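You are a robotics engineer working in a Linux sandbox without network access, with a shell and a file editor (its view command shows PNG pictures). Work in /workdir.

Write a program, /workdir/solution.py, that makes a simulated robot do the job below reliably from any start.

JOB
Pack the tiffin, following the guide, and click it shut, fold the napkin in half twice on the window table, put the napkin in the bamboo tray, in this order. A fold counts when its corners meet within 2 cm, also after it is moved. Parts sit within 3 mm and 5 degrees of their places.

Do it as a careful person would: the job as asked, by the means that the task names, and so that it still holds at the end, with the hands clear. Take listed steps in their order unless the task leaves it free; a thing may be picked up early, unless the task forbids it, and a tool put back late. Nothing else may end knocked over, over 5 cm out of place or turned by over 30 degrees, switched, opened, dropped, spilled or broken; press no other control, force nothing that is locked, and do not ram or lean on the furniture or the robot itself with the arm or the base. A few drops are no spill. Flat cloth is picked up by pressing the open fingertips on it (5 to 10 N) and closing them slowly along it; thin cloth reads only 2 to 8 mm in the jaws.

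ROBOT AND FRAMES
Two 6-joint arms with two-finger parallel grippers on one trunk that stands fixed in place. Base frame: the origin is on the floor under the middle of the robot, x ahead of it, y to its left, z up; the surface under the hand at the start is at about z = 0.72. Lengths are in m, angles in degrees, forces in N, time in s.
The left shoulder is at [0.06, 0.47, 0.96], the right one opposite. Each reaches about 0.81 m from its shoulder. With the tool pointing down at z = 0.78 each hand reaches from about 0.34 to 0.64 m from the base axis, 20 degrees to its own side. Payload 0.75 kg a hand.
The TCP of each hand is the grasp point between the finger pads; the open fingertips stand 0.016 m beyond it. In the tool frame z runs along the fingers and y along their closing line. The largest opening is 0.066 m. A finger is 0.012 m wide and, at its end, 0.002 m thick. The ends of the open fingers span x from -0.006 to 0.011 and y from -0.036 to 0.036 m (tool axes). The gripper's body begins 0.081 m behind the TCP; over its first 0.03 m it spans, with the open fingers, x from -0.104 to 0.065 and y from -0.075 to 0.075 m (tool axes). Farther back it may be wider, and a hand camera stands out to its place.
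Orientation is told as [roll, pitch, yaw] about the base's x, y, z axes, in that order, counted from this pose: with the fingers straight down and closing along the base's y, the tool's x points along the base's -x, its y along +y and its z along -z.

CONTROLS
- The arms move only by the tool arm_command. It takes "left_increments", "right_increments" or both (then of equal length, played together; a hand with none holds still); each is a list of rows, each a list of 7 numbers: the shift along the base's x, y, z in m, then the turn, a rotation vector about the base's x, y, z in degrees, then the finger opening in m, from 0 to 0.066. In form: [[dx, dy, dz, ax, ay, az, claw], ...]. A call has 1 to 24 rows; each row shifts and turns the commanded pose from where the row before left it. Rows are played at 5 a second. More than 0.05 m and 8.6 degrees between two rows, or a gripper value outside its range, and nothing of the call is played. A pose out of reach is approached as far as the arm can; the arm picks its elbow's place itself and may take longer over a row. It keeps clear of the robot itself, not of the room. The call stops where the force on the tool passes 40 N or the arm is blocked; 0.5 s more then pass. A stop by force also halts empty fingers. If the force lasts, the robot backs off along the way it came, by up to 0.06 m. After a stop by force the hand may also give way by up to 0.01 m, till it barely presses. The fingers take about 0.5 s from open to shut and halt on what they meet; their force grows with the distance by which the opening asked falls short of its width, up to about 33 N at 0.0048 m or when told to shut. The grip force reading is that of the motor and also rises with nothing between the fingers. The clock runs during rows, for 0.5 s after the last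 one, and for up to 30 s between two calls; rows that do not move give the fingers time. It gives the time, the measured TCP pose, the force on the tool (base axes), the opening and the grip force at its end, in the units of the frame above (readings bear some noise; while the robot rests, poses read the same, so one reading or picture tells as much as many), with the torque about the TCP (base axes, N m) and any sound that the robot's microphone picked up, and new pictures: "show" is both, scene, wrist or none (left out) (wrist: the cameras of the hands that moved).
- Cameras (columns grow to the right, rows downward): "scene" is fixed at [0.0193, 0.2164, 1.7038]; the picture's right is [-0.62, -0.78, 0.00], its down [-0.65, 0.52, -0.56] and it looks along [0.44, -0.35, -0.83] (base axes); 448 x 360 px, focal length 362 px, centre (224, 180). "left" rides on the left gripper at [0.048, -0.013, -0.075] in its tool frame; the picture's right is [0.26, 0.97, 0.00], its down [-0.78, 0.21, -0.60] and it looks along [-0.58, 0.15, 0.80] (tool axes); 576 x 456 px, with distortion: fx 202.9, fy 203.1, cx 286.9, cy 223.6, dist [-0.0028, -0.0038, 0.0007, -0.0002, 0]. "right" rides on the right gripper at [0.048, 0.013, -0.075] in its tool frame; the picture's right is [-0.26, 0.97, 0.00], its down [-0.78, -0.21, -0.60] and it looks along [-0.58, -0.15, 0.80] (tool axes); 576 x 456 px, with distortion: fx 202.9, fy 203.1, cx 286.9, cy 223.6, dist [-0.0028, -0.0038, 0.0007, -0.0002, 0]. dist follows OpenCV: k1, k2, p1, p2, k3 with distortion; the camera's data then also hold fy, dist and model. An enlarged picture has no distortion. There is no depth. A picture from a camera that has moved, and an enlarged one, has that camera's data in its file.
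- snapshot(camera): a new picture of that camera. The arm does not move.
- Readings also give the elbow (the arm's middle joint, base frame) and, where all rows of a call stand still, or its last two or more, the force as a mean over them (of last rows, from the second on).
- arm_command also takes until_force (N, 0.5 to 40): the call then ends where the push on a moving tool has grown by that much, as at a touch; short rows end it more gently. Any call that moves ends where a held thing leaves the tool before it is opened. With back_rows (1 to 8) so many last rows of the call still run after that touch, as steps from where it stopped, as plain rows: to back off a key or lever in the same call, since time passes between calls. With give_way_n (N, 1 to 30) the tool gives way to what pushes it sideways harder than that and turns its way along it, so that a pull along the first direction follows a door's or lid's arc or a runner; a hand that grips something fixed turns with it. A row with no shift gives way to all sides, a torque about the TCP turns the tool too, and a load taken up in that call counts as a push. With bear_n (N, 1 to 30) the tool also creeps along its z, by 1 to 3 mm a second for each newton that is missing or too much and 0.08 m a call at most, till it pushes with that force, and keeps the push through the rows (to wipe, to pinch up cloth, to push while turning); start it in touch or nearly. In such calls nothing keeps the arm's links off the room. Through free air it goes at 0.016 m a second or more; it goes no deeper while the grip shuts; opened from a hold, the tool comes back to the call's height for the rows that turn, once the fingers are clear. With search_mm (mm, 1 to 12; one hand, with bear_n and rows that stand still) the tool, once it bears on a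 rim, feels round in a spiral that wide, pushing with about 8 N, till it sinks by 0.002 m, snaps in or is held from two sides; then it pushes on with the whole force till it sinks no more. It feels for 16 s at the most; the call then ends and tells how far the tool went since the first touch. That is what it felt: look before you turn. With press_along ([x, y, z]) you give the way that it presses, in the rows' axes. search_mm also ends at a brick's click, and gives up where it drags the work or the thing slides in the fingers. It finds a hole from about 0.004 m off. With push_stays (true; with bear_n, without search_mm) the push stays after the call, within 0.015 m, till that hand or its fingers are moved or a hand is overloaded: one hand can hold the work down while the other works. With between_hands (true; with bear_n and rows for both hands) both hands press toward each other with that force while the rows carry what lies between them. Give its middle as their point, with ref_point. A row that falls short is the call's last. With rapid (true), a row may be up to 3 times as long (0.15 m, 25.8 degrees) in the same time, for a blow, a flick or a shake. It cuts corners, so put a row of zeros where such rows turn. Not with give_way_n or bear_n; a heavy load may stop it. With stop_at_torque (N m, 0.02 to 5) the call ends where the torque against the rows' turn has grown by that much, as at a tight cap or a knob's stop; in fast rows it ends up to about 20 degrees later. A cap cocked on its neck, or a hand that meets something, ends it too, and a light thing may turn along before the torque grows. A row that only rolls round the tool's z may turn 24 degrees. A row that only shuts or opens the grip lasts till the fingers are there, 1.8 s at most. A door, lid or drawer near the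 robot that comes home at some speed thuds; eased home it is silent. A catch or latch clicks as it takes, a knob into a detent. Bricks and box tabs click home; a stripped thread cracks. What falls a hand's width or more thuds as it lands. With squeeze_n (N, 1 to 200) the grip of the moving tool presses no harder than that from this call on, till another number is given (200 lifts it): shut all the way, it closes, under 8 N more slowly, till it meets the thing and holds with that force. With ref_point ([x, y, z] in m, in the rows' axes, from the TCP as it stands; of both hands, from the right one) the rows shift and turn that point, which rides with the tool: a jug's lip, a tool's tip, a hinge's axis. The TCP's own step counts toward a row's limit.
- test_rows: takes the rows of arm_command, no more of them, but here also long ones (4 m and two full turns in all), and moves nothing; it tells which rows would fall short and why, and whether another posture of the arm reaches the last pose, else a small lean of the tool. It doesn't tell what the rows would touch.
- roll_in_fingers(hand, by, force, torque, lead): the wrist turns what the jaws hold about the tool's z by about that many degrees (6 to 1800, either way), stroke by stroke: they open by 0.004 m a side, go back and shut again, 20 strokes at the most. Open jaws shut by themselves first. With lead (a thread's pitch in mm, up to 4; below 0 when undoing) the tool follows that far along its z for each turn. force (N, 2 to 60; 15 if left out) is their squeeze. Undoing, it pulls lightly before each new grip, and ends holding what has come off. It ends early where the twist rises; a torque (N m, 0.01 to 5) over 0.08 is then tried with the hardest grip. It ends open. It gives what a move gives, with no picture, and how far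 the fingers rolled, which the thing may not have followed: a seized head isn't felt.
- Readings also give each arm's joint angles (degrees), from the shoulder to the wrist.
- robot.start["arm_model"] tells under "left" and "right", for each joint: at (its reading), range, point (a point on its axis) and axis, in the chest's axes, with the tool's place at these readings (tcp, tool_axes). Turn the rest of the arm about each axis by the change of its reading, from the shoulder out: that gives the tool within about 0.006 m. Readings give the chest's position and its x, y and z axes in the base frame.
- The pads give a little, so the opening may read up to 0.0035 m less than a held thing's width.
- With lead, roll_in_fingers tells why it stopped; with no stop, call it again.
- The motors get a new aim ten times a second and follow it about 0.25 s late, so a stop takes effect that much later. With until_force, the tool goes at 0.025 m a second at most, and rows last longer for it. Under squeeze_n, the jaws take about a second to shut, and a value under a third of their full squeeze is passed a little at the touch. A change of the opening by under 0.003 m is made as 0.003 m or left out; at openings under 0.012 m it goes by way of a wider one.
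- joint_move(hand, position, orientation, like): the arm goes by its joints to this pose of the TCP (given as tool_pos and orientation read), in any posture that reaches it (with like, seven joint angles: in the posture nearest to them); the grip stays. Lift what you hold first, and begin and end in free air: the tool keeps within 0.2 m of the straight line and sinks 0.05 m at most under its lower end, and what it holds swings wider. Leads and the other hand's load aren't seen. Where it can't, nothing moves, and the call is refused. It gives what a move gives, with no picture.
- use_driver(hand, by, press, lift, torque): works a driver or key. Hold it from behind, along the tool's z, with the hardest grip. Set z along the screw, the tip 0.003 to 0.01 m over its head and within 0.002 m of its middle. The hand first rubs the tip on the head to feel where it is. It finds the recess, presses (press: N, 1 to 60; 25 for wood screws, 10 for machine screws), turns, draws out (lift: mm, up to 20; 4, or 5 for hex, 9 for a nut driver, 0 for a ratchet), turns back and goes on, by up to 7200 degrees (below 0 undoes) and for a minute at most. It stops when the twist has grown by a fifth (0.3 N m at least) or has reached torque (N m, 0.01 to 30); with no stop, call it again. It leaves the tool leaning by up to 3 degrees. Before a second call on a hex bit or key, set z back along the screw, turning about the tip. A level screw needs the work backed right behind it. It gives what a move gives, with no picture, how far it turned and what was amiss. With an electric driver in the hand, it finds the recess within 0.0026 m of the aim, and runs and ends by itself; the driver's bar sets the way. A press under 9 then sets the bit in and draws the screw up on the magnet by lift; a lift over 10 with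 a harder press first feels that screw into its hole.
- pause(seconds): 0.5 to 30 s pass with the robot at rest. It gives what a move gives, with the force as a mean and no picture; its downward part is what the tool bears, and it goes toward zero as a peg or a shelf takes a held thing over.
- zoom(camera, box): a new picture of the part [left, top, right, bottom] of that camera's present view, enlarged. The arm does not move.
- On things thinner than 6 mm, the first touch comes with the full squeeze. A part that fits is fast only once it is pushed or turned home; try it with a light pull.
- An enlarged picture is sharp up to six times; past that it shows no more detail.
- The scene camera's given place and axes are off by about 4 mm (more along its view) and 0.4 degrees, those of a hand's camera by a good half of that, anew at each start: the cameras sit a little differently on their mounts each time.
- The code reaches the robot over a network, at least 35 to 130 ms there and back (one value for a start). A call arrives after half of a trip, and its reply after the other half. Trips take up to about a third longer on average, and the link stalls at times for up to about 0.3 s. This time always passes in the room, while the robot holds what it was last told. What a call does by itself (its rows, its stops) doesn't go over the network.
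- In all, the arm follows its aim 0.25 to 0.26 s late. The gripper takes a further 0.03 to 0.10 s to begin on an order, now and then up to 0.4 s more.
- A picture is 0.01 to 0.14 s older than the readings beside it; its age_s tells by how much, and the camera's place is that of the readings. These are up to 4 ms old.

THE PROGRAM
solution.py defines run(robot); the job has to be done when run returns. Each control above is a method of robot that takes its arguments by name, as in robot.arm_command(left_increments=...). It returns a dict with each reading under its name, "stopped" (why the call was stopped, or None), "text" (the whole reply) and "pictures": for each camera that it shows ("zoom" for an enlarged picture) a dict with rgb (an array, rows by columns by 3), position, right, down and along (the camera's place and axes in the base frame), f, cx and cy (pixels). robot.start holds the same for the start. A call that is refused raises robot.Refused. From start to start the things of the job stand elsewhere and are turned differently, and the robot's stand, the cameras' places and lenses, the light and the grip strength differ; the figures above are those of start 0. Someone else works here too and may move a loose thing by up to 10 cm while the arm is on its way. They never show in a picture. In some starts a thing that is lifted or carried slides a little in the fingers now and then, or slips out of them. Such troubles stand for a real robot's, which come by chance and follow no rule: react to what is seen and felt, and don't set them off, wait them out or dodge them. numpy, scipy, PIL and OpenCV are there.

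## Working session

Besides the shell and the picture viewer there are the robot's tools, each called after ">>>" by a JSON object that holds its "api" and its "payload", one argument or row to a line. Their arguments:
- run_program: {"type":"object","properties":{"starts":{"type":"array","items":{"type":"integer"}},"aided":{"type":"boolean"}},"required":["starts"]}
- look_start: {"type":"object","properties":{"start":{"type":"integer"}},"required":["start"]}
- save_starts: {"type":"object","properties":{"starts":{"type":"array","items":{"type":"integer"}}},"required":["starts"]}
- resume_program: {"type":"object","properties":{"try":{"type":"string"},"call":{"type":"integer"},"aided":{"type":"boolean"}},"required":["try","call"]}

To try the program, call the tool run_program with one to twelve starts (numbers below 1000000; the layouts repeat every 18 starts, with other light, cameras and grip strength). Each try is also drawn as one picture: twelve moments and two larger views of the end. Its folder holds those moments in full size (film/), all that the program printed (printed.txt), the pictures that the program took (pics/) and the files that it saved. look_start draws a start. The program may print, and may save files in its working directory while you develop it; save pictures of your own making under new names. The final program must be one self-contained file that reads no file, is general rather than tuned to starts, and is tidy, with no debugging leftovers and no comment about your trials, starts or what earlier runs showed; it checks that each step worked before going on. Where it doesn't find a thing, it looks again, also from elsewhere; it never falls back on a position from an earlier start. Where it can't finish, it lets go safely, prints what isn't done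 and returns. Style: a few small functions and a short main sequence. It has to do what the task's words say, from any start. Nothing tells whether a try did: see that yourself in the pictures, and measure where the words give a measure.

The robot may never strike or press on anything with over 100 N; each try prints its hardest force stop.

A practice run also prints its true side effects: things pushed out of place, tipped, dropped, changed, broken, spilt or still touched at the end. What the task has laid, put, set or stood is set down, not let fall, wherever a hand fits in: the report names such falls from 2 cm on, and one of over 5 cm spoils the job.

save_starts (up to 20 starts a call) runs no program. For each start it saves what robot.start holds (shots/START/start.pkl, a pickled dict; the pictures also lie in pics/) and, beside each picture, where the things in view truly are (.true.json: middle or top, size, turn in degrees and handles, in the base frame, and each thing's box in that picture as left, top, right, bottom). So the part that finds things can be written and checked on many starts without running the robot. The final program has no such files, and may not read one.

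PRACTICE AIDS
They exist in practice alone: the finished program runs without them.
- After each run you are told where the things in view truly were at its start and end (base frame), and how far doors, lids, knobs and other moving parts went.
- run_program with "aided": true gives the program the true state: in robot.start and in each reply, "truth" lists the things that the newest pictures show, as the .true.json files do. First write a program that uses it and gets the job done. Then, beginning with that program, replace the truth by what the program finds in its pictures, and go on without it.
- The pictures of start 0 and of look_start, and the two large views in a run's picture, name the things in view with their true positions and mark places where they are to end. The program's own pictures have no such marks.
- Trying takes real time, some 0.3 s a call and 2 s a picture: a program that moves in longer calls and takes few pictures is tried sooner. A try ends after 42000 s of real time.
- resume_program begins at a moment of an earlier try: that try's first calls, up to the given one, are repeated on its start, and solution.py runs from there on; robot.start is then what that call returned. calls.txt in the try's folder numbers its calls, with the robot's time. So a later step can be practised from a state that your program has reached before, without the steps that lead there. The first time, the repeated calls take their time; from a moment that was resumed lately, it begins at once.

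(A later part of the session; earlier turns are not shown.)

```bash
cd /workdir && for s in 5 14 3 10; do echo == $s; grep -E "corners|spots|pressed|shut|nap (above|pinched|hang)" runs/029_start$s/printed.txt | head -9 | sed 's/array//g;s/np.float64//g'; done; ls runs/029_start5/z*; python3 mont.py 4 450 runs/029_start5/z_{04,08,10,11,12,13,14,15}*.png runs/029_start10/z_{11,12,13,17}*.png
```

```text
== 5
corners left [0.396 0.224 0.72 ] [([0.512, 0.215, 0.72 ]), ([0.257, 0.253, 0.72 ])]
corners right [ 0.359 -0.042  0.72 ] [([ 0.232, -0.009,  0.72 ]), ([ 0.486, -0.047,  0.72 ])]
spots [([0.382, 0.218, 0.72 ]), ([ 0.36, -0.02,  0.72])]
   nap above [[254, 249, 721], [221, -9, 721], [481, -46, 721], [514, 212, 722]] 0.722 1.0
   pressed [(([0.385, 0.216, 0.722]), (-0.3)), (([ 0.361, -0.018,  0.72 ]), (-0.4))]
   shut [(([0.386, 0.216, 0.722]), (-0.4), 0.0018), (([ 0.363, -0.015,  0.72 ]), (-0.4), 0.0018)]
   nap pinched [[276, 246, 721], [244, -13, 721], [463, -42, 721], [491, 217, 722]] 0.752 0.87
   nap hang [[562, -57, 737], [307, -105, 752], [305, -109, 749], [559, -58, 741]] 0.879 0.14
corners left [0.387 0.109 0.72 ] [([0.511, 0.132, 0.72 ]), ([0.258, 0.067, 0.72 ])]
== 14
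corners left [0.428 0.205 0.72 ] [([0.543, 0.233, 0.72 ]), ([0.29, 0.19, 0.72])]
corners right [ 0.473 -0.058  0.72 ] [([ 0.339, -0.065,  0.72 ]), ([ 0.601, -0.023,  0.72 ])]
spots [([0.419, 0.197, 0.72 ]), ([ 0.469, -0.036,  0.72 ])]
   nap above [[289, 187, 721], [335, -68, 721], [594, -26, 721], [548, 231, 722]] 0.722 1.0
   pressed [(([0.419, 0.197, 0.72 ]), (-0.3)), (([ 0.472, -0.034,  0.727]), (-0.6))]
   shut [(([0.423, 0.198, 0.72 ]), (-0.3), 0.0016), (([ 0.475, -0.031,  0.727]), (-0.7), 0.0016)]
   nap pinched [[310, 192, 721], [357, -65, 721], [578, -29, 721], [531, 227, 722]] 0.752 0.89
   nap hang [[586, -70, 746], [330, -108, 750], [326, -109, 747], [582, -71, 747]] 0.879 0.15
corners left [0.407 0.117 0.72 ] [([0.534, 0.119, 0.72 ]), ([0.274, 0.065, 0.72 ])]
== 3
corners left [0.456 0.219 0.72 ] [([0.57 , 0.215, 0.72 ]), ([0.314, 0.24 , 0.72 ])]
corners right [ 0.432 -0.062  0.72 ] [([ 0.295, -0.022,  0.72 ]), ([ 0.554, -0.047,  0.72 ])]
spots [([0.441, 0.212, 0.72 ]), ([ 0.426, -0.027,  0.72 ])]
   nap above [[309, 237, 721], [288, -22, 721], [550, -46, 721], [571, 213, 722]] 0.722 1.0
   pressed [(([0.444, 0.209, 0.72 ]), (-0.5)), (([ 0.428, -0.024,  0.723]), (-0.5))]
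   shut [(([0.445, 0.208, 0.72 ]), (-0.3), 0.0019), (([ 0.428, -0.021,  0.723]), (-0.2), 0.0019)]
   nap pinched [[330, 237, 721], [312, -23, 721], [532, -42, 721], [549, 217, 722]] 0.755 0.88
   nap hang [[572, -63, 745], [315, -105, 750], [313, -110, 747], [568, -63, 748]] 0.878 0.14
corners left [0.383 0.091 0.72 ] [([0.513, 0.124, 0.72 ]), None]
== 10
corners left [0.393 0.203 0.72 ] [([0.518, 0.238, 0.72 ]), ([0.256, 0.23 , 0.72 ])]
corners right [ 0.401 -0.059  0.72 ] [([ 0.267, -0.032,  0.72 ]), ([ 0.529, -0.024,  0.72 ])]
spots [([0.387, 0.218, 0.72 ]), ([ 0.397, -0.021,  0.72 ])]
   nap above [[260, 225, 721], [271, -34, 721], [534, -27, 721], [523, 233, 722]] 0.722 1.0
   pressed [(([0.39 , 0.217, 0.726]), (-0.5)), (([ 0.399, -0.018,  0.724]), (-0.5))]
   pressed [(([0.395, 0.214, 0.726]), (-0.6)), (([ 0.402, -0.01 ,  0.724]), (-1.1))]
   shut [(([0.395, 0.213, 0.726]), (-0.4), 0.0018), (([ 0.402, -0.01 ,  0.724]), (-0.2), 0.0018)]
   nap pinched [[280, 228, 721], [296, -32, 721], [521, -23, 721], [503, 236, 722]] 0.751 0.89
   nap hang [[563, -19, 741], [321, -113, 750], [317, -117, 748], [562, -42, 742]] 0.878 0.19
runs/029_start5/z_00_survey.png
runs/029_start5/z_01_above.png
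runs/029_start5/z_02_pinched.png
runs/029_start5/z_03_hang.png
runs/029_start5/z_04_laid.png
runs/029_start5/z_05_down.png
runs/029_start5/z_06_opened.png
runs/029_start5/z_07_left.png
runs/029_start5/z_08_survey.png
runs/029_start5/z_09_above.png
runs/029_start5/z_10_pinched.png
runs/029_start5/z_11_hang.png
runs/029_start5/z_12_laid.png
runs/029_start5/z_13_down.png
runs/029_start5/z_14_opened.png
runs/029_start5/z_15_left.png
runs/029_start5/z_16_survey.png
```

View /workdir/v/a.png

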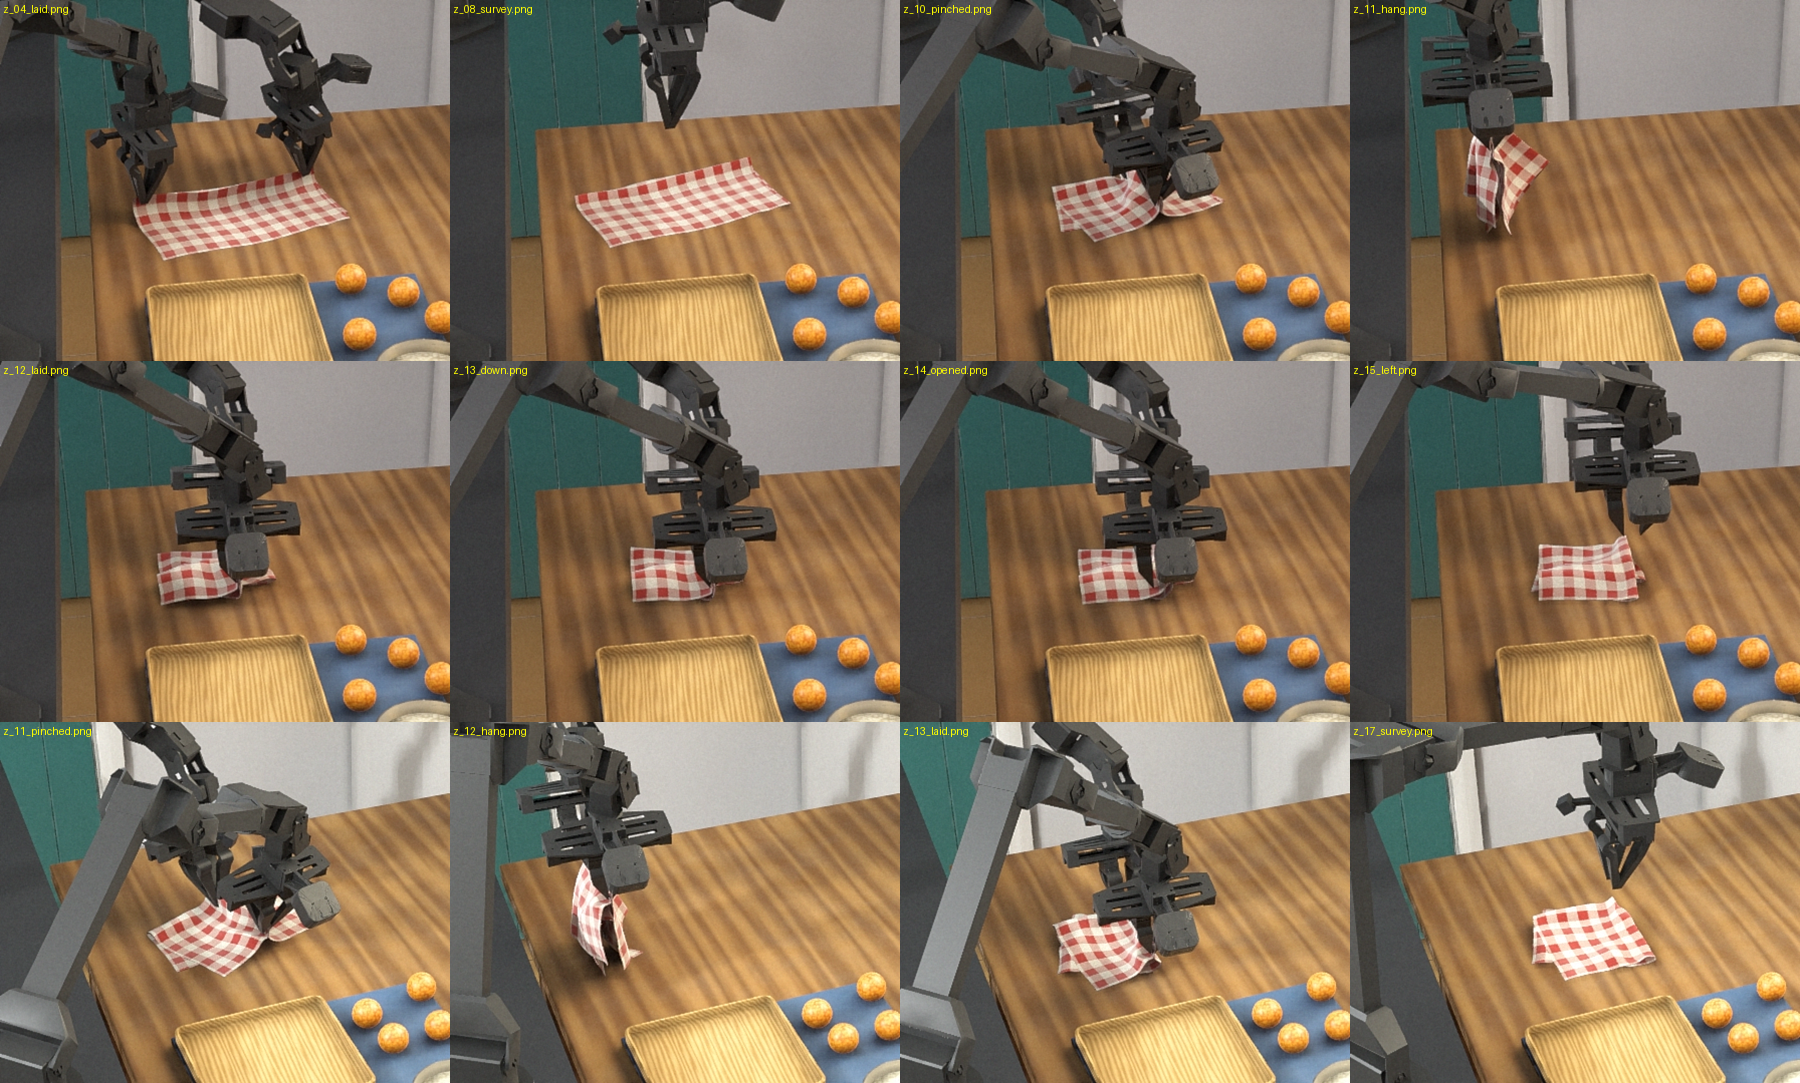

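```bash
cd /workdir
cat > t9.py <<'E'
def errs(d,ahead):
    d.look(d.L); c=corners(d); side=np.cross(UP,ahead); o=np.argsort(c@side); 
    lead=d.lead
    out=[]
    for pair in (o[2:],o[:2]):
        a,b=(pair if pair[0] in lead else pair[::-1]); e=c[a]-c[b]; out.append(np.round(np.array([-e@ahead,e@side,e[2]])*1e3).astype(int).tolist())
    return out
def run(robot):
    d=Dev(robot); L,R=d.L,d.R; hook(d); globals()['DEBUG']=lambda t:None; globals()['nap']=lambda *a:None
    real=print; globals()['print']=lambda *a: None if str(a[0]).strip() in('pressed','shut','spots','corners','calib','calibL') else real(*a)
    L.move(P(.3,.2,.95)); d.calib(); R.move(P(.3,-.45,.95),hand_pose(0)); calibL(d); edge=d.board[0]-.22
    box=survey(L,R,edge)
    if gap(box[0]+.115*heading(box[2]-np.pi/2),R.shoulder)>.58:
        slide_napkin(L,box[0],P(max(.39,edge+.17),.07,TABLE_Z)-box[0]); box=survey(L,R,edge)
    def pose(arm, tip, angle): return arm.reaching(tip, angle + np.pi / 2, angle + np.pi / 2 if tip[2] < TABLE_Z + 0.04 else None)
    (middle, sides, first), signs = box, {L: 1, R: -1}; across = heading(first + np.pi / 2); opening=.034
    guesses = {arm: middle + sign * sides[1] / 2 * across for arm, sign in signs.items()}
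    L.opening = R.opening = opening
    for height in (0.2, 0.1): settle({arm: pose(arm, guesses[arm] + height * UP, first) for arm in signs}, height / 8)
    spots = {arm: edge_middle(arm, guesses[arm], -sign * across) - sign * .014 * across for arm, sign in signs.items()}
    d.lead=list(np.argsort(corners(d)[:,0])[:2])
    for height in (0.035, 0.014): settle({arm: pose(arm, spots[arm] + height * UP, first) for arm in signs}, height / 8)
    squeeze(signs, heading(first), 0.0, 9); settle({arm: (arm.pos + 0.02 * UP, arm.rot) for arm in signs}, 0.006)
    span=gap(L.tip,R.tip)-.003; H=.113; ahead=-X; end=P(.30,.03,TABLE_Z)
    def poses(back,h,lean): return {a:tip_pose(end-back*ahead+s*span/2*Y+h*UP,hand_pose(np.pi/2,lean,0)) for a,s in signs.items()}
    def go(pl,lean,step=.012):
        w=[poses(*p,lean) for p in pl]; sweep({a:[x[a] for x in w] for a in signs},step)
    sweep({a:[pose(a,a.tip+.14*UP,first)] for a in signs})
    for name,lean,pl,step in [('now',.15,[(H+.015,H-.005),(.03,.022),(0,.014)],.012),
                         ('noslide',.15,[(H-.005,H),(H-.03,H-.025),(0.01,.014)],.012),
                         ('highdrag',.15,[(H+.025,H-.005),(.09,.07),(.045,.06),(0,.014)],.012),
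                         ('trail',.6,[(H+.015,H-.005),(.03,.026),(0,.02)],.012),
                         ('fast',.15,[(H+.015,H-.005),(.03,.022),(0,.014)],.045),
                         ('trail2',.9,[(H+.015,H-.005),(.03,.04),(0,.03)],.012),
                         ('now',.15,[(H+.015,H-.005),(.03,.022),(0,.014)],.012)]:
        go([(pl[0][0]+.025,H+.035)],lean,.025); e0=errs(d,ahead); go(pl,lean,step); print(name,'hang',e0,'laid',errs(d,ahead))
        d.scene(P(.4,.02,.76),.22)
    let_go(signs,ahead,lambda a,t:tip_pose(t+.02*X,hand_pose(np.pi/2,.15,0))); print('released',errs(d,ahead),d.true('napkin')[0]['top_z'])
    survey(L,R,edge); d.save(); print('T',R.reply['t'],(corners(d)*1e3).round().tolist())
E
cat t_common.py t9.py > t.py; ./build.sh t.py; grep -n "wide\|066" runs/026*/printed.txt | head; tail -40 runs/026_*/solution.py | head -60
```

```text
X,Y=P(1,0,0),P(0,1,0)
def shot(d,tag,pic=True):
    if pic: d.scene(P(.38,-.05,.75),.25)
    nap(d,tag); print('     L',(d.L.tip*1e3).round(),d.L.width,'R',(d.R.tip*1e3).round(),d.R.width,d.L.reply['stopped'] or d.R.reply['stopped'] or '')
def hook(d):
    def look(arm):
        v=d.look(arm); nap(d); return v
    globals()['look']=look
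def zoomtip(d,A,tag):
    r=d.robot.zoom(camera=A.side,box=[147,70,447,310]); d.note(r)
    cv2.imwrite('z_%02d_%s.png'%(d.n,tag),r['pictures']['zoom']['rgb'][...,::-1]); d.n+=1
def trial(d,A,name,guess,u,v,yaw,depth=.048,inset=.02,bare=.01,tilts=(4,4),lean=0,force=7,stages=3,corner=True,slide=1.0):
    """guess: corner (or a point of the edge); u inward; v along the edge away from the corner"""
    w=depth+bare; A.opening=w
    def rot(t): return turn(D(t)*np.cross(u,UP))@hand_pose(yaw,D(lean),bearing(v))
    A.move(*tip_pose(guess+u*depth/2+v*inset+.06*UP,rot(tilts[0])))
    C=Cloth([d.look(A)],guess); k=C.corner(guess,u,v) if corner else guess
    e=C.edge(k+v*inset,u) if corner else k+v*inset; print('---',name,'corner',k,'edge',e); nap(d)
    settle({A:tip_pose(e+u*(depth-w/2)+.014*UP,rot(tilts[0]))})
    press=dict(bear_n=force,press_along=[0,0,-1])
    play({A:[[0]*6+[w]]*8},**press); t=np.degrees(A.rot[:,2]@u); print('   pressed',(A.tip*1e3).round(1),t.round(1),A.force)
    ax=np.cross(u,UP)*(tilts[0]-t); off=A.rot@TIP
    play({A:[[*(off-turn(D(ax))@off),*ax,w],[0]*6+[w]]},**press); print('   levelled',(A.tip*1e3).round(1),np.degrees(A.rot[:,2]@u).round(1),A.force)
    ws=np.linspace(w,0,13); ts=tilts[0]+(tilts[1]-tilts[0])*np.linspace(0,1,13)**2
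    pose=[tip_pose(u*(w-x)/2*slide+UP*x/2*np.sin(D(t)),rot(t)) for x,t in zip(ws,ts)]
    rows=[[*(b[0]-a[0]),*np.degrees(turn_between(a[1],b[1])),x] for a,b,x in zip(pose,pose[1:],ws[1:])]
    for part in np.array_split(np.array(rows),stages):
        A.opening=part[-1][6]; play({A:part.tolist()+[[0]*6+[A.opening]]*(3 if A.opening==0 else 0)},**press)
        print('   w',A.width,'tip',(A.tip*1e3).round(1),'tilt',np.degrees(A.rot[:,2]@u).round(1))
        if stages>1: zoomtip(d,A,name)
    p=A.pos; A.move(p+.035*UP); zoomtip(d,A,name+'_up'); nap(d,'LIFT %.4f'%A.width)
    A.move(p+.004*UP); squeeze([A],u*slide,w,3); A.move(A.pos+.06*UP); d.look(A); nap(d,'after')
def run(robot):
    d=Dev(robot,'/workdir/data/s17.pkl'); L,R=d.L,d.R; L.opening=R.opening=.03; d.n=0
    try:
        R.move(P(.3,-.25,.88),hand_pose(0))
        trial(d,L,'far',P(.507,.085,TABLE_Z),-X,-Y,D(-90),inset=.035,tilts=(2.5,5),lean=12)
        c=corners(d); trial(d,L,'near',P(c[2,0],.108,TABLE_Z),X,-Y,D(-90),inset=.022,tilts=(3,5),lean=8)
        trial(d,L,'top',P(.35,.093,TABLE_Z),X,-Y,D(-90),depth=.066,bare=0,inset=.022,tilts=(.5,.5),lean=0,force=10,corner=False,slide=0)
    finally: d.save()
```

>>> {"api": "run_program", "payload": {
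  "starts": [5,3,10],
  "aided": true
}}

```text
start 5: the program crashed; ended at 96 s after 63 calls; force stops 0; side effects: tf napkin is still touched; picture: runs/030_start5/film.png
truly, at the start (base frame, m): yellow rice tin middle [0.549, -0.444, 0.752], turned -105.0 degrees; roti roll middle [0.294, -0.465, 0.739], turned 0.0 degrees; roti roll middle [0.353, -0.445, 0.739], turned -95.0 degrees; roti roll middle [0.414, -0.465, 0.739], turned 0.0 degrees; laddoo sweet middle [0.514, -0.217, 0.747], turned 164.0 degrees; laddoo sweet middle [0.501, -0.33, 0.747], turned -90.0 degrees; laddoo sweet middle [0.569, -0.255, 0.747], turned -90.0 degrees; laddoo sweet middle [0.599, -0.312, 0.747], turned -76.0 degrees; red tiffin tin middle [0.335, -0.602, 0.752], turned -90.0 degrees; green tiffin tin middle [0.42, -0.728, 0.755], turned -90.0 degrees; tiffin lid middle [0.52, -0.615, 0.744], turned -90.0 degrees; napkin middle [0.371, 0.098, 0.72], its own corners [[0.254, 0.249, 0.721], [0.221, -0.009, 0.721], [0.481, -0.046, 0.721], [0.514, 0.212, 0.722]], 100% lying open; window table top [0.605, -0.45, 0.72], turned -90.0 degrees; tray top [0.367, -0.292, 0.733], turned -90.0 degrees; bamboo tray middle [0.367, -0.292, 0.739], turned -90.0 degrees; blue board middle [0.435, -0.49, 0.724], turned -90.0 degrees
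truly, at the end (base frame, m): yellow rice tin middle [0.549, -0.444, 0.752], turned -105.0 degrees; roti roll middle [0.294, -0.465, 0.739], turned 0.0 degrees; roti roll middle [0.353, -0.445, 0.739], turned -95.0 degrees; roti roll middle [0.414, -0.465, 0.739], turned 0.0 degrees; laddoo sweet middle [0.514, -0.217, 0.747], turned 164.0 degrees; laddoo sweet middle [0.501, -0.33, 0.747], turned -90.0 degrees; laddoo sweet middle [0.569, -0.255, 0.747], turned -90.0 degrees; laddoo sweet middle [0.599, -0.312, 0.747], turned -76.0 degrees; red tiffin tin middle [0.335, -0.602, 0.752], turned -90.0 degrees; green tiffin tin middle [0.42, -0.728, 0.755], turned -90.0 degrees; tiffin lid middle [0.52, -0.615, 0.744], turned -90.0 degrees; napkin middle [0.455, 0.03, 0.807], its own corners [[0.47, 0.164, 0.745], [0.443, -0.094, 0.743], [0.466, -0.097, 0.747], [0.468, 0.161, 0.755]], 14% lying open; window table top [0.605, -0.45, 0.72], turned -90.0 degrees; tray top [0.367, -0.292, 0.733], turned -90.0 degrees; bamboo tray middle [0.367, -0.292, 0.739], turned -90.0 degrees; blue board middle [0.435, -0.49, 0.724], turned -90.0 degrees
now hang [[-9, -2, 3], [1, -3, -5]] laid [[-11, 0, 0], [3, -1, -1]]
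noslide hang [[-18, -2, 1], [2, -3, -5]] laid [[-12, -2, 0], [5, -1, -1]]
highdrag hang [[-16, -2, 1], [1, -3, -6]] laid [[-10, -2, -1], [5, -2, -1]]
Traceback (most recent call last):
  File "solution.py", line 856, in run
    go([(pl[0][0]+.025,H+.035)],lean,.025); e0=errs(d,ahead); go(pl,lean,step); print(name,'hang',e0,'laid',errs(d,ahead))
                                                              ~~^^^^^^^^^^^^^^
  File "solution.py", line 847, in go
    w=[poses(*p,lean) for p in pl]; sweep({a:[x[a] for x in w] for a in signs},step)
                                    ~~~~~^^^^^^^^^^^^^^^^^^^^^^^^^^^^^^^^^^^^^^^^^^^
  File "solution.py", line 245, in sweep
    return follow(poses)
  File "solution.py", line 228, in follow
    raise Trouble(f"the {arm.side} arm cannot reach {np.round(way[-1][0], 3)}")
<run_path>.Trouble: the left arm cannot reach [0.291 0.148 0.753]

start 3: the program crashed; ended at 91 s after 61 calls; force stops 0; side effects: tf napkin is still touched; picture: runs/030_start3/film.png
truly, at the start (base frame, m): yellow rice tin middle [0.53, -0.465, 0.752], turned -90.0 degrees; roti roll middle [0.294, -0.465, 0.739], turned 0.0 degrees; roti roll middle [0.354, -0.465, 0.739], turned 0.0 degrees; roti roll middle [0.426, -0.442, 0.739], turned 148.0 degrees; laddoo sweet middle [0.501, -0.255, 0.747], turned -90.0 degrees; laddoo sweet middle [0.501, -0.33, 0.747], turned -90.0 degrees; laddoo sweet middle [0.593, -0.206, 0.747], turned 36.0 degrees; laddoo sweet middle [0.569, -0.33, 0.747], turned -90.0 degrees; red tiffin tin middle [0.335, -0.602, 0.752], turned -90.0 degrees; green tiffin tin middle [0.42, -0.728, 0.755], turned -90.0 degrees; tiffin lid middle [0.52, -0.615, 0.744], turned -90.0 degrees; napkin middle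 [0.433, 0.092, 0.72], its own corners [[0.309, 0.237, 0.721], [0.288, -0.022, 0.721], [0.55, -0.046, 0.721], [0.571, 0.213, 0.722]], 100% lying open; window table top [0.605, -0.45, 0.72], turned -90.0 degrees; tray top [0.367, -0.265, 0.733], turned -88.0 degrees; bamboo tray middle [0.367, -0.265, 0.739], turned -88.0 degrees; blue board middle [0.435, -0.49, 0.724], turned -90.0 degrees
truly, at the end (base frame, m): yellow rice tin middle [0.53, -0.465, 0.752], turned -90.0 degrees; roti roll middle [0.294, -0.465, 0.739], turned 0.0 degrees; roti roll middle [0.354, -0.465, 0.739], turned 0.0 degrees; roti roll middle [0.426, -0.442, 0.739], turned 148.0 degrees; laddoo sweet middle [0.501, -0.255, 0.747], turned -90.0 degrees; laddoo sweet middle [0.501, -0.33, 0.747], turned -90.0 degrees; laddoo sweet middle [0.593, -0.206, 0.747], turned 36.0 degrees; laddoo sweet middle [0.569, -0.33, 0.747], turned -90.0 degrees; red tiffin tin middle [0.335, -0.602, 0.752], turned -90.0 degrees; green tiffin tin middle [0.42, -0.728, 0.755], turned -90.0 degrees; tiffin lid middle [0.52, -0.615, 0.744], turned -90.0 degrees; napkin middle [0.456, 0.032, 0.809], its own corners [[0.453, 0.171, 0.756], [0.457, -0.088, 0.744], [0.468, -0.1, 0.748], [0.475, 0.158, 0.75]], 12% lying open; window table top [0.605, -0.45, 0.72], turned -90.0 degrees; tray top [0.367, -0.265, 0.733], turned -88.0 degrees; bamboo tray middle [0.367, -0.265, 0.739], turned -88.0 degrees; blue board middle [0.435, -0.49, 0.724], turned -90.0 degrees
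now hang [[-1, -13, 1], [-34, -18, 9]] laid [[-6, -14, 0], [-27, -14, 0]]
noslide hang [[-17, -13, 0], [-23, -17, 10]] laid [[-3, -15, 0], [-30, -12, 0]]
highdrag hang [[-6, -12, 1], [-23, -14, 10]] laid [[-6, -15, 0], [-27, -14, -1]]
Traceback (most recent call last):
  File "solution.py", line 856, in run
    go([(pl[0][0]+.025,H+.035)],lean,.025); e0=errs(d,ahead); go(pl,lean,step); print(name,'hang',e0,'laid',errs(d,ahead))
                                                              ~~^^^^^^^^^^^^^^
  File "solution.py", line 847, in go
    w=[poses(*p,lean) for p in pl]; sweep({a:[x[a] for x in w] for a in signs},step)
                                    ~~~~~^^^^^^^^^^^^^^^^^^^^^^^^^^^^^^^^^^^^^^^^^^^
  File "solution.py", line 245, in sweep
    return follow(poses)
  File "solution.py", line 228, in follow
    raise Trouble(f"the {arm.side} arm cannot reach {np.round(way[-1][0], 3)}")
<run_path>.Trouble: the left arm cannot reach [0.291 0.151 0.753]

start 10: the program crashed; ended at 111 s after 68 calls; force stops 0; side effects: tf napkin is still touched; picture: runs/030_start10/film.png
truly, at the start (base frame, m): yellow rice tin middle [0.535, -0.452, 0.752], turned -88.0 degrees; roti roll middle [0.299, -0.459, 0.739], turned 2.0 degrees; roti roll middle [0.359, -0.457, 0.739], turned 2.0 degrees; roti roll middle [0.406, -0.439, 0.739], turned 9.0 degrees; laddoo sweet middle [0.5, -0.243, 0.747], turned -88.0 degrees; laddoo sweet middle [0.512, -0.302, 0.747], turned 120.0 degrees; laddoo sweet middle [0.584, -0.214, 0.747], turned -130.0 degrees; laddoo sweet middle [0.574, -0.297, 0.747], turned 79.0 degrees; red tiffin tin middle [0.343, -0.595, 0.752], turned -88.0 degrees; green tiffin tin middle [0.432, -0.718, 0.755], turned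 -88.0 degrees; tiffin lid middle [0.529, -0.603, 0.744], turned -88.0 degrees; napkin middle [0.437, 0.136, 0.72], its own corners [[0.295, 0.264, 0.721], [0.307, 0.004, 0.721], [0.57, 0.013, 0.721], [0.558, 0.272, 0.722]], 100% lying open; window table top [0.605, -0.45, 0.72], turned -90.0 degrees; tray top [0.367, -0.284, 0.733], turned -88.0 degrees; blue board middle [0.44, -0.48, 0.724], turned -88.0 degrees; bamboo tray middle [0.367, -0.284, 0.739], turned -88.0 degrees
truly, at the end (base frame, m): yellow rice tin middle [0.535, -0.452, 0.752], turned -88.0 degrees; roti roll middle [0.299, -0.459, 0.739], turned 2.0 degrees; roti roll middle [0.359, -0.457, 0.739], turned 2.0 degrees; roti roll middle [0.406, -0.439, 0.739], turned 9.0 degrees; laddoo sweet middle [0.5, -0.243, 0.747], turned -88.0 degrees; laddoo sweet middle [0.512, -0.302, 0.747], turned 120.0 degrees; laddoo sweet middle [0.584, -0.214, 0.747], turned -130.0 degrees; laddoo sweet middle [0.574, -0.297, 0.747], turned 79.0 degrees; red tiffin tin middle [0.343, -0.595, 0.752], turned -88.0 degrees; green tiffin tin middle [0.432, -0.718, 0.755], turned -88.0 degrees; tiffin lid middle [0.529, -0.603, 0.744], turned -88.0 degrees; napkin middle [0.462, 0.028, 0.805], its own corners [[0.479, 0.163, 0.745], [0.462, -0.096, 0.74], [0.463, -0.098, 0.744], [0.477, 0.16, 0.753]], 14% lying open; window table top [0.605, -0.45, 0.72], turned -90.0 degrees; tray top [0.367, -0.284, 0.733], turned -88.0 degrees; bamboo tray middle [0.367, -0.284, 0.739], turned -88.0 degrees; blue board middle [0.44, -0.48, 0.724], turned -88.0 degrees
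now hang [[-4, -3, 1], [0, -4, -4]] laid [[-4, -1, -1], [3, -3, -1]]
noslide hang [[-2, -2, 1], [1, -2, -4]] laid [[-3, -4, -1], [4, -1, -2]]
highdrag hang [[-6, -2, 0], [1, -3, -6]] laid [[-3, -2, -1], [4, -3, -1]]
Traceback (most recent call last):
  File "solution.py", line 856, in run
    go([(pl[0][0]+.025,H+.035)],lean,.025); e0=errs(d,ahead); go(pl,lean,step); print(name,'hang',e0,'laid',errs(d,ahead))
                                                              ~~^^^^^^^^^^^^^^
  File "solution.py", line 847, in go
    w=[poses(*p,lean) for p in pl]; sweep({a:[x[a] for x in w] for a in signs},step)
                                    ~~~~~^^^^^^^^^^^^^^^^^^^^^^^^^^^^^^^^^^^^^^^^^^^
  File "solution.py", line 245, in sweep
    return follow(poses)
  File "solution.py", line 228, in follow
    raise Trouble(f"the {arm.side} arm cannot reach {np.round(way[-1][0], 3)}")
<run_path>.Trouble: the left arm cannot reach [0.291 0.149 0.753]
```

```bash
cd /workdir && ls runs/030_start3/pics | tr '\n' ' '; sed -n 28,46p runs/030_start3/calls.txt | cut -c1-200; python3 mont.py 3 560 $(ls runs/030_start3/pics/*zoom*.png | tail -2) $(ls runs/030_start3/pics/*left.png | tail -2) $(ls runs/030_start10/pics/*left.png | tail -2)
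```

```text
000_left.json 000_left.png 000_right.json 000_right.png 000_scene.json 000_scene.png 003_right.json 003_right.png 006_right.json 006_right.png 008_right.json 008_right.png 011_right.json 011_right.png 015_right.json 015_right.png 017_right.json 017_right.png 021_left.json 021_left.png 024_left.json 024_left.png 026_left.json 026_left.png 029_left.json 029_left.png 031_left.json 031_left.png 034_zoom.json 034_zoom.png 038_left.json 038_left.png 039_right.json 039_right.png 056_left.json 056_left.png 058_left.json 058_left.png 059_scene.json 059_scene.png 060_zoom.json 060_zoom.png 062_left.json 062_left.png 065_left.json 065_left.png 066_zoom.json 066_zoom.png 068_left.json 068_left.png 071_left.json 071_left.png 072_zoom.json 072_zoom.png 074_left.json 074_left.png 28 51.7 s arm_command
29 53.5 s arm_command
30 53.6 s snapshot
31 53.7 s snapshot
32 55.1 s arm_command
33 55.9 s arm_command
34 56.7 s arm_command
35 57.4 s arm_command
36 58.4 s arm_command
37 59.1 s arm_command
38 61.3 s arm_command
39 64.8 s arm_command
40 65.9 s arm_command
41 66.7 s arm_command
42 67.6 s arm_command
43 69.8 s arm_command
44 71.0 s arm_command
45 71.0 s snapshot
46 75.4 s arm_command
```

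View /workdir/v/a.png

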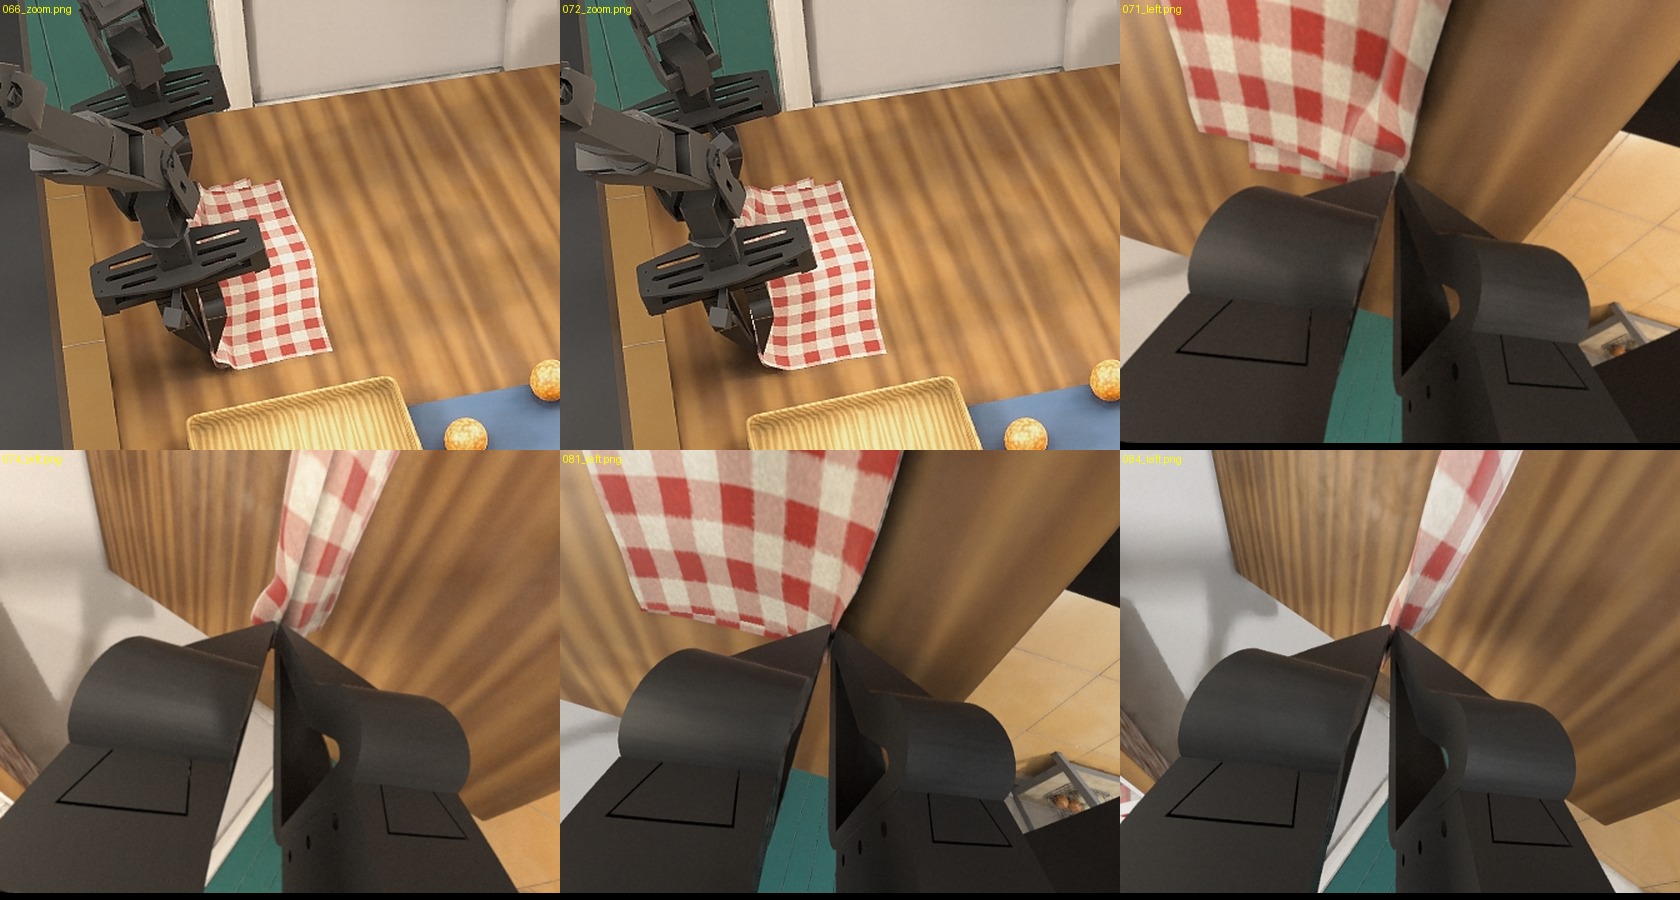

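```bash
cd /workdir
grep -n " 9[3-5]\.[0-9] s" runs/029_start5/calls.txt; cp runs/029_start5/state.pkl data/s29.pkl
cat > t10.py <<'E'
def cs(d,tag):
    r=d.robot.zoom(camera='scene',box=d.box); d.note(r); cv2.imwrite('z_%02d_%s.png'%(d.n,tag.split()[0]),r['pictures']['zoom']['rgb'][...,::-1]); d.n+=1
    c=corners(d); loc=((c-d.o)@d.A.T*1e3).round().astype(int); print(tag,'bot',loc[[1,0]].tolist(),'top',loc[[2,3]].tolist(),'w',d.R.width)
def run(robot):
    d=Dev(robot,'/workdir/data/s29.pkl'); L,R=d.L,d.R; d.n=0
    real=print; globals()['print']=lambda *a: None if str(a[0]).strip() in('pressed','shut') else real(*a)
    v=View(robot.snapshot(camera='scene')['pictures']['scene']); u=v.project(P(.41,0,.73)); h=.15*v.f/np.linalg.norm(v.pos-P(.41,0,.73)); d.box=[u[0]-1.25*h,u[1]-h,u[0]+1.25*h,u[1]+h]
    a=D(15); U,V=heading(a),heading(a+np.pi/2); d.o=P(.293,-.051,.72); d.A=np.array([U,V,UP]); o=d.o+P(.008,0,0)
    cs(d,'start')
    def at_(u,v,h,yaw,w):
        R.opening=w
        for hh in (.05,h): settle({R:R.reaching(o+u*U+v*V+hh*UP,yaw,yaw+np.pi if np.cos(yaw+np.pi-1)>0 else yaw)},.003)
    def up(h=.06): settle({R:(R.pos+h*UP,R.rot)},.01)
    # slide tests near the near corner
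    for f in (2,8):
        at_(.03,.03,.014,a-np.pi/2,0.0)
        play({R:[[0]*6+[0]]*10+[[*(V*.003),0,0,0,0]]*5},bear_n=f,press_along=[0,0,-1]); print('tip',((R.tip-o)@d.A.T*1e3).round()); up(); cs(d,'slide %d'%f)
    # top pinches
    for uu,vv,w,f in ((.09,.035,.066,10),(.16,.035,.05,10)):
        at_(uu,vv,.014,a-np.pi/2,w); squeeze([R],U,0.0,f); print('shutw',R.width); up(.07); cs(d,'pinch %g'%w)
        settle({R:(R.pos-.058*UP,R.rot)},.004); squeeze([R],U,w,3); up(); cs(d,'after')
E
cat t_common.py t10.py > t.py; ./build.sh t.py
```

```text
61:61 94.8 s arm_command
62:62 94.9 s zoom
63:63 95.1 s zoom
```

>>> {"api": "resume_program", "payload": {
  "try": "029_start5",
  "call": 63,
  "aided": true
}}

```text
start 5: the program ran to its end; ended at 173 s after 49 calls; force stops 0; side effects: none; picture: runs/031_start5/film.png
truly, at the start (base frame, m): yellow rice tin middle [0.549, -0.444, 0.752], turned -105.0 degrees; roti roll middle [0.294, -0.465, 0.739], turned 0.0 degrees; roti roll middle [0.353, -0.445, 0.739], turned -95.0 degrees; roti roll middle [0.414, -0.465, 0.739], turned 0.0 degrees; laddoo sweet middle [0.514, -0.217, 0.747], turned 164.0 degrees; laddoo sweet middle [0.501, -0.33, 0.747], turned -90.0 degrees; laddoo sweet middle [0.569, -0.255, 0.747], turned -90.0 degrees; laddoo sweet middle [0.599, -0.312, 0.747], turned -76.0 degrees; red tiffin tin middle [0.335, -0.602, 0.752], turned -90.0 degrees; green tiffin tin middle [0.42, -0.728, 0.755], turned -90.0 degrees; tiffin lid middle [0.52, -0.615, 0.744], turned -90.0 degrees; napkin middle [0.371, 0.098, 0.72], its own corners [[0.254, 0.249, 0.721], [0.221, -0.009, 0.721], [0.481, -0.046, 0.721], [0.514, 0.212, 0.722]], 100% lying open; window table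 top [0.605, -0.45, 0.72], turned -90.0 degrees; tray top [0.367, -0.292, 0.733], turned -90.0 degrees; bamboo tray middle [0.367, -0.292, 0.739], turned -90.0 degrees; blue board middle [0.435, -0.49, 0.724], turned -90.0 degrees
truly, at the end (base frame, m): yellow rice tin middle [0.549, -0.444, 0.752], turned -105.0 degrees; roti roll middle [0.294, -0.465, 0.739], turned 0.0 degrees; roti roll middle [0.353, -0.445, 0.739], turned -95.0 degrees; roti roll middle [0.414, -0.465, 0.739], turned 0.0 degrees; laddoo sweet middle [0.514, -0.217, 0.747], turned 164.0 degrees; laddoo sweet middle [0.501, -0.33, 0.747], turned -90.0 degrees; laddoo sweet middle [0.569, -0.255, 0.747], turned -90.0 degrees; laddoo sweet middle [0.599, -0.312, 0.747], turned -76.0 degrees; red tiffin tin middle [0.335, -0.602, 0.752], turned -90.0 degrees; green tiffin tin middle [0.42, -0.728, 0.755], turned -90.0 degrees; tiffin lid middle [0.52, -0.615, 0.744], turned -90.0 degrees; napkin middle [0.409, 0.041, 0.728], its own corners [[0.469, -0.042, 0.723], [0.403, 0.009, 0.721], [0.415, -0.009, 0.721], [0.507, -0.017, 0.722]], 35% lying open; window table top [0.605, -0.45, 0.72], turned -90.0 degrees; tray top [0.367, -0.292, 0.733], turned -90.0 degrees; bamboo tray middle [0.367, -0.292, 0.739], turned -90.0 degrees
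start bot [[0, 0, 1], [260, -6, 2]] top [[0, -16, 1], [259, -9, 2]] w 0.0203
tip [31. 39.  1.]
slide 2 bot [[-2, 10, 1], [258, -6, 2]] top [[-3, -7, 1], [257, -11, 2]] w 0.0
tip [37. 43.  0.]
slide 8 bot [[2, 25, 1], [259, -8, 2]] top [[-1, 9, 1], [258, -12, 2]] w 0.0
shutw 0.0054
pinch 0.066 bot [[99, 15, 12], [206, -22, 2]] top [[102, -5, 24], [193, -31, 2]] w 0.0026
after bot [[129, 34, 0], [244, -18, 2]] top [[132, 10, 1], [232, -25, 3]] w 0.0654
shutw 0.003
pinch 0.05 bot [[145, 30, 1], [171, -25, 3]] top [[150, 10, 1], [189, -16, 16]] w 0.003
after bot [[122, 29, 1], [172, -37, 3]] top [[129, 9, 1], [216, -23, 2]] w 0.0501
```

```bash
cd /workdir && python3 mont.py 4 400 runs/031_start5/z_*.png
```

```text
(no output)
```

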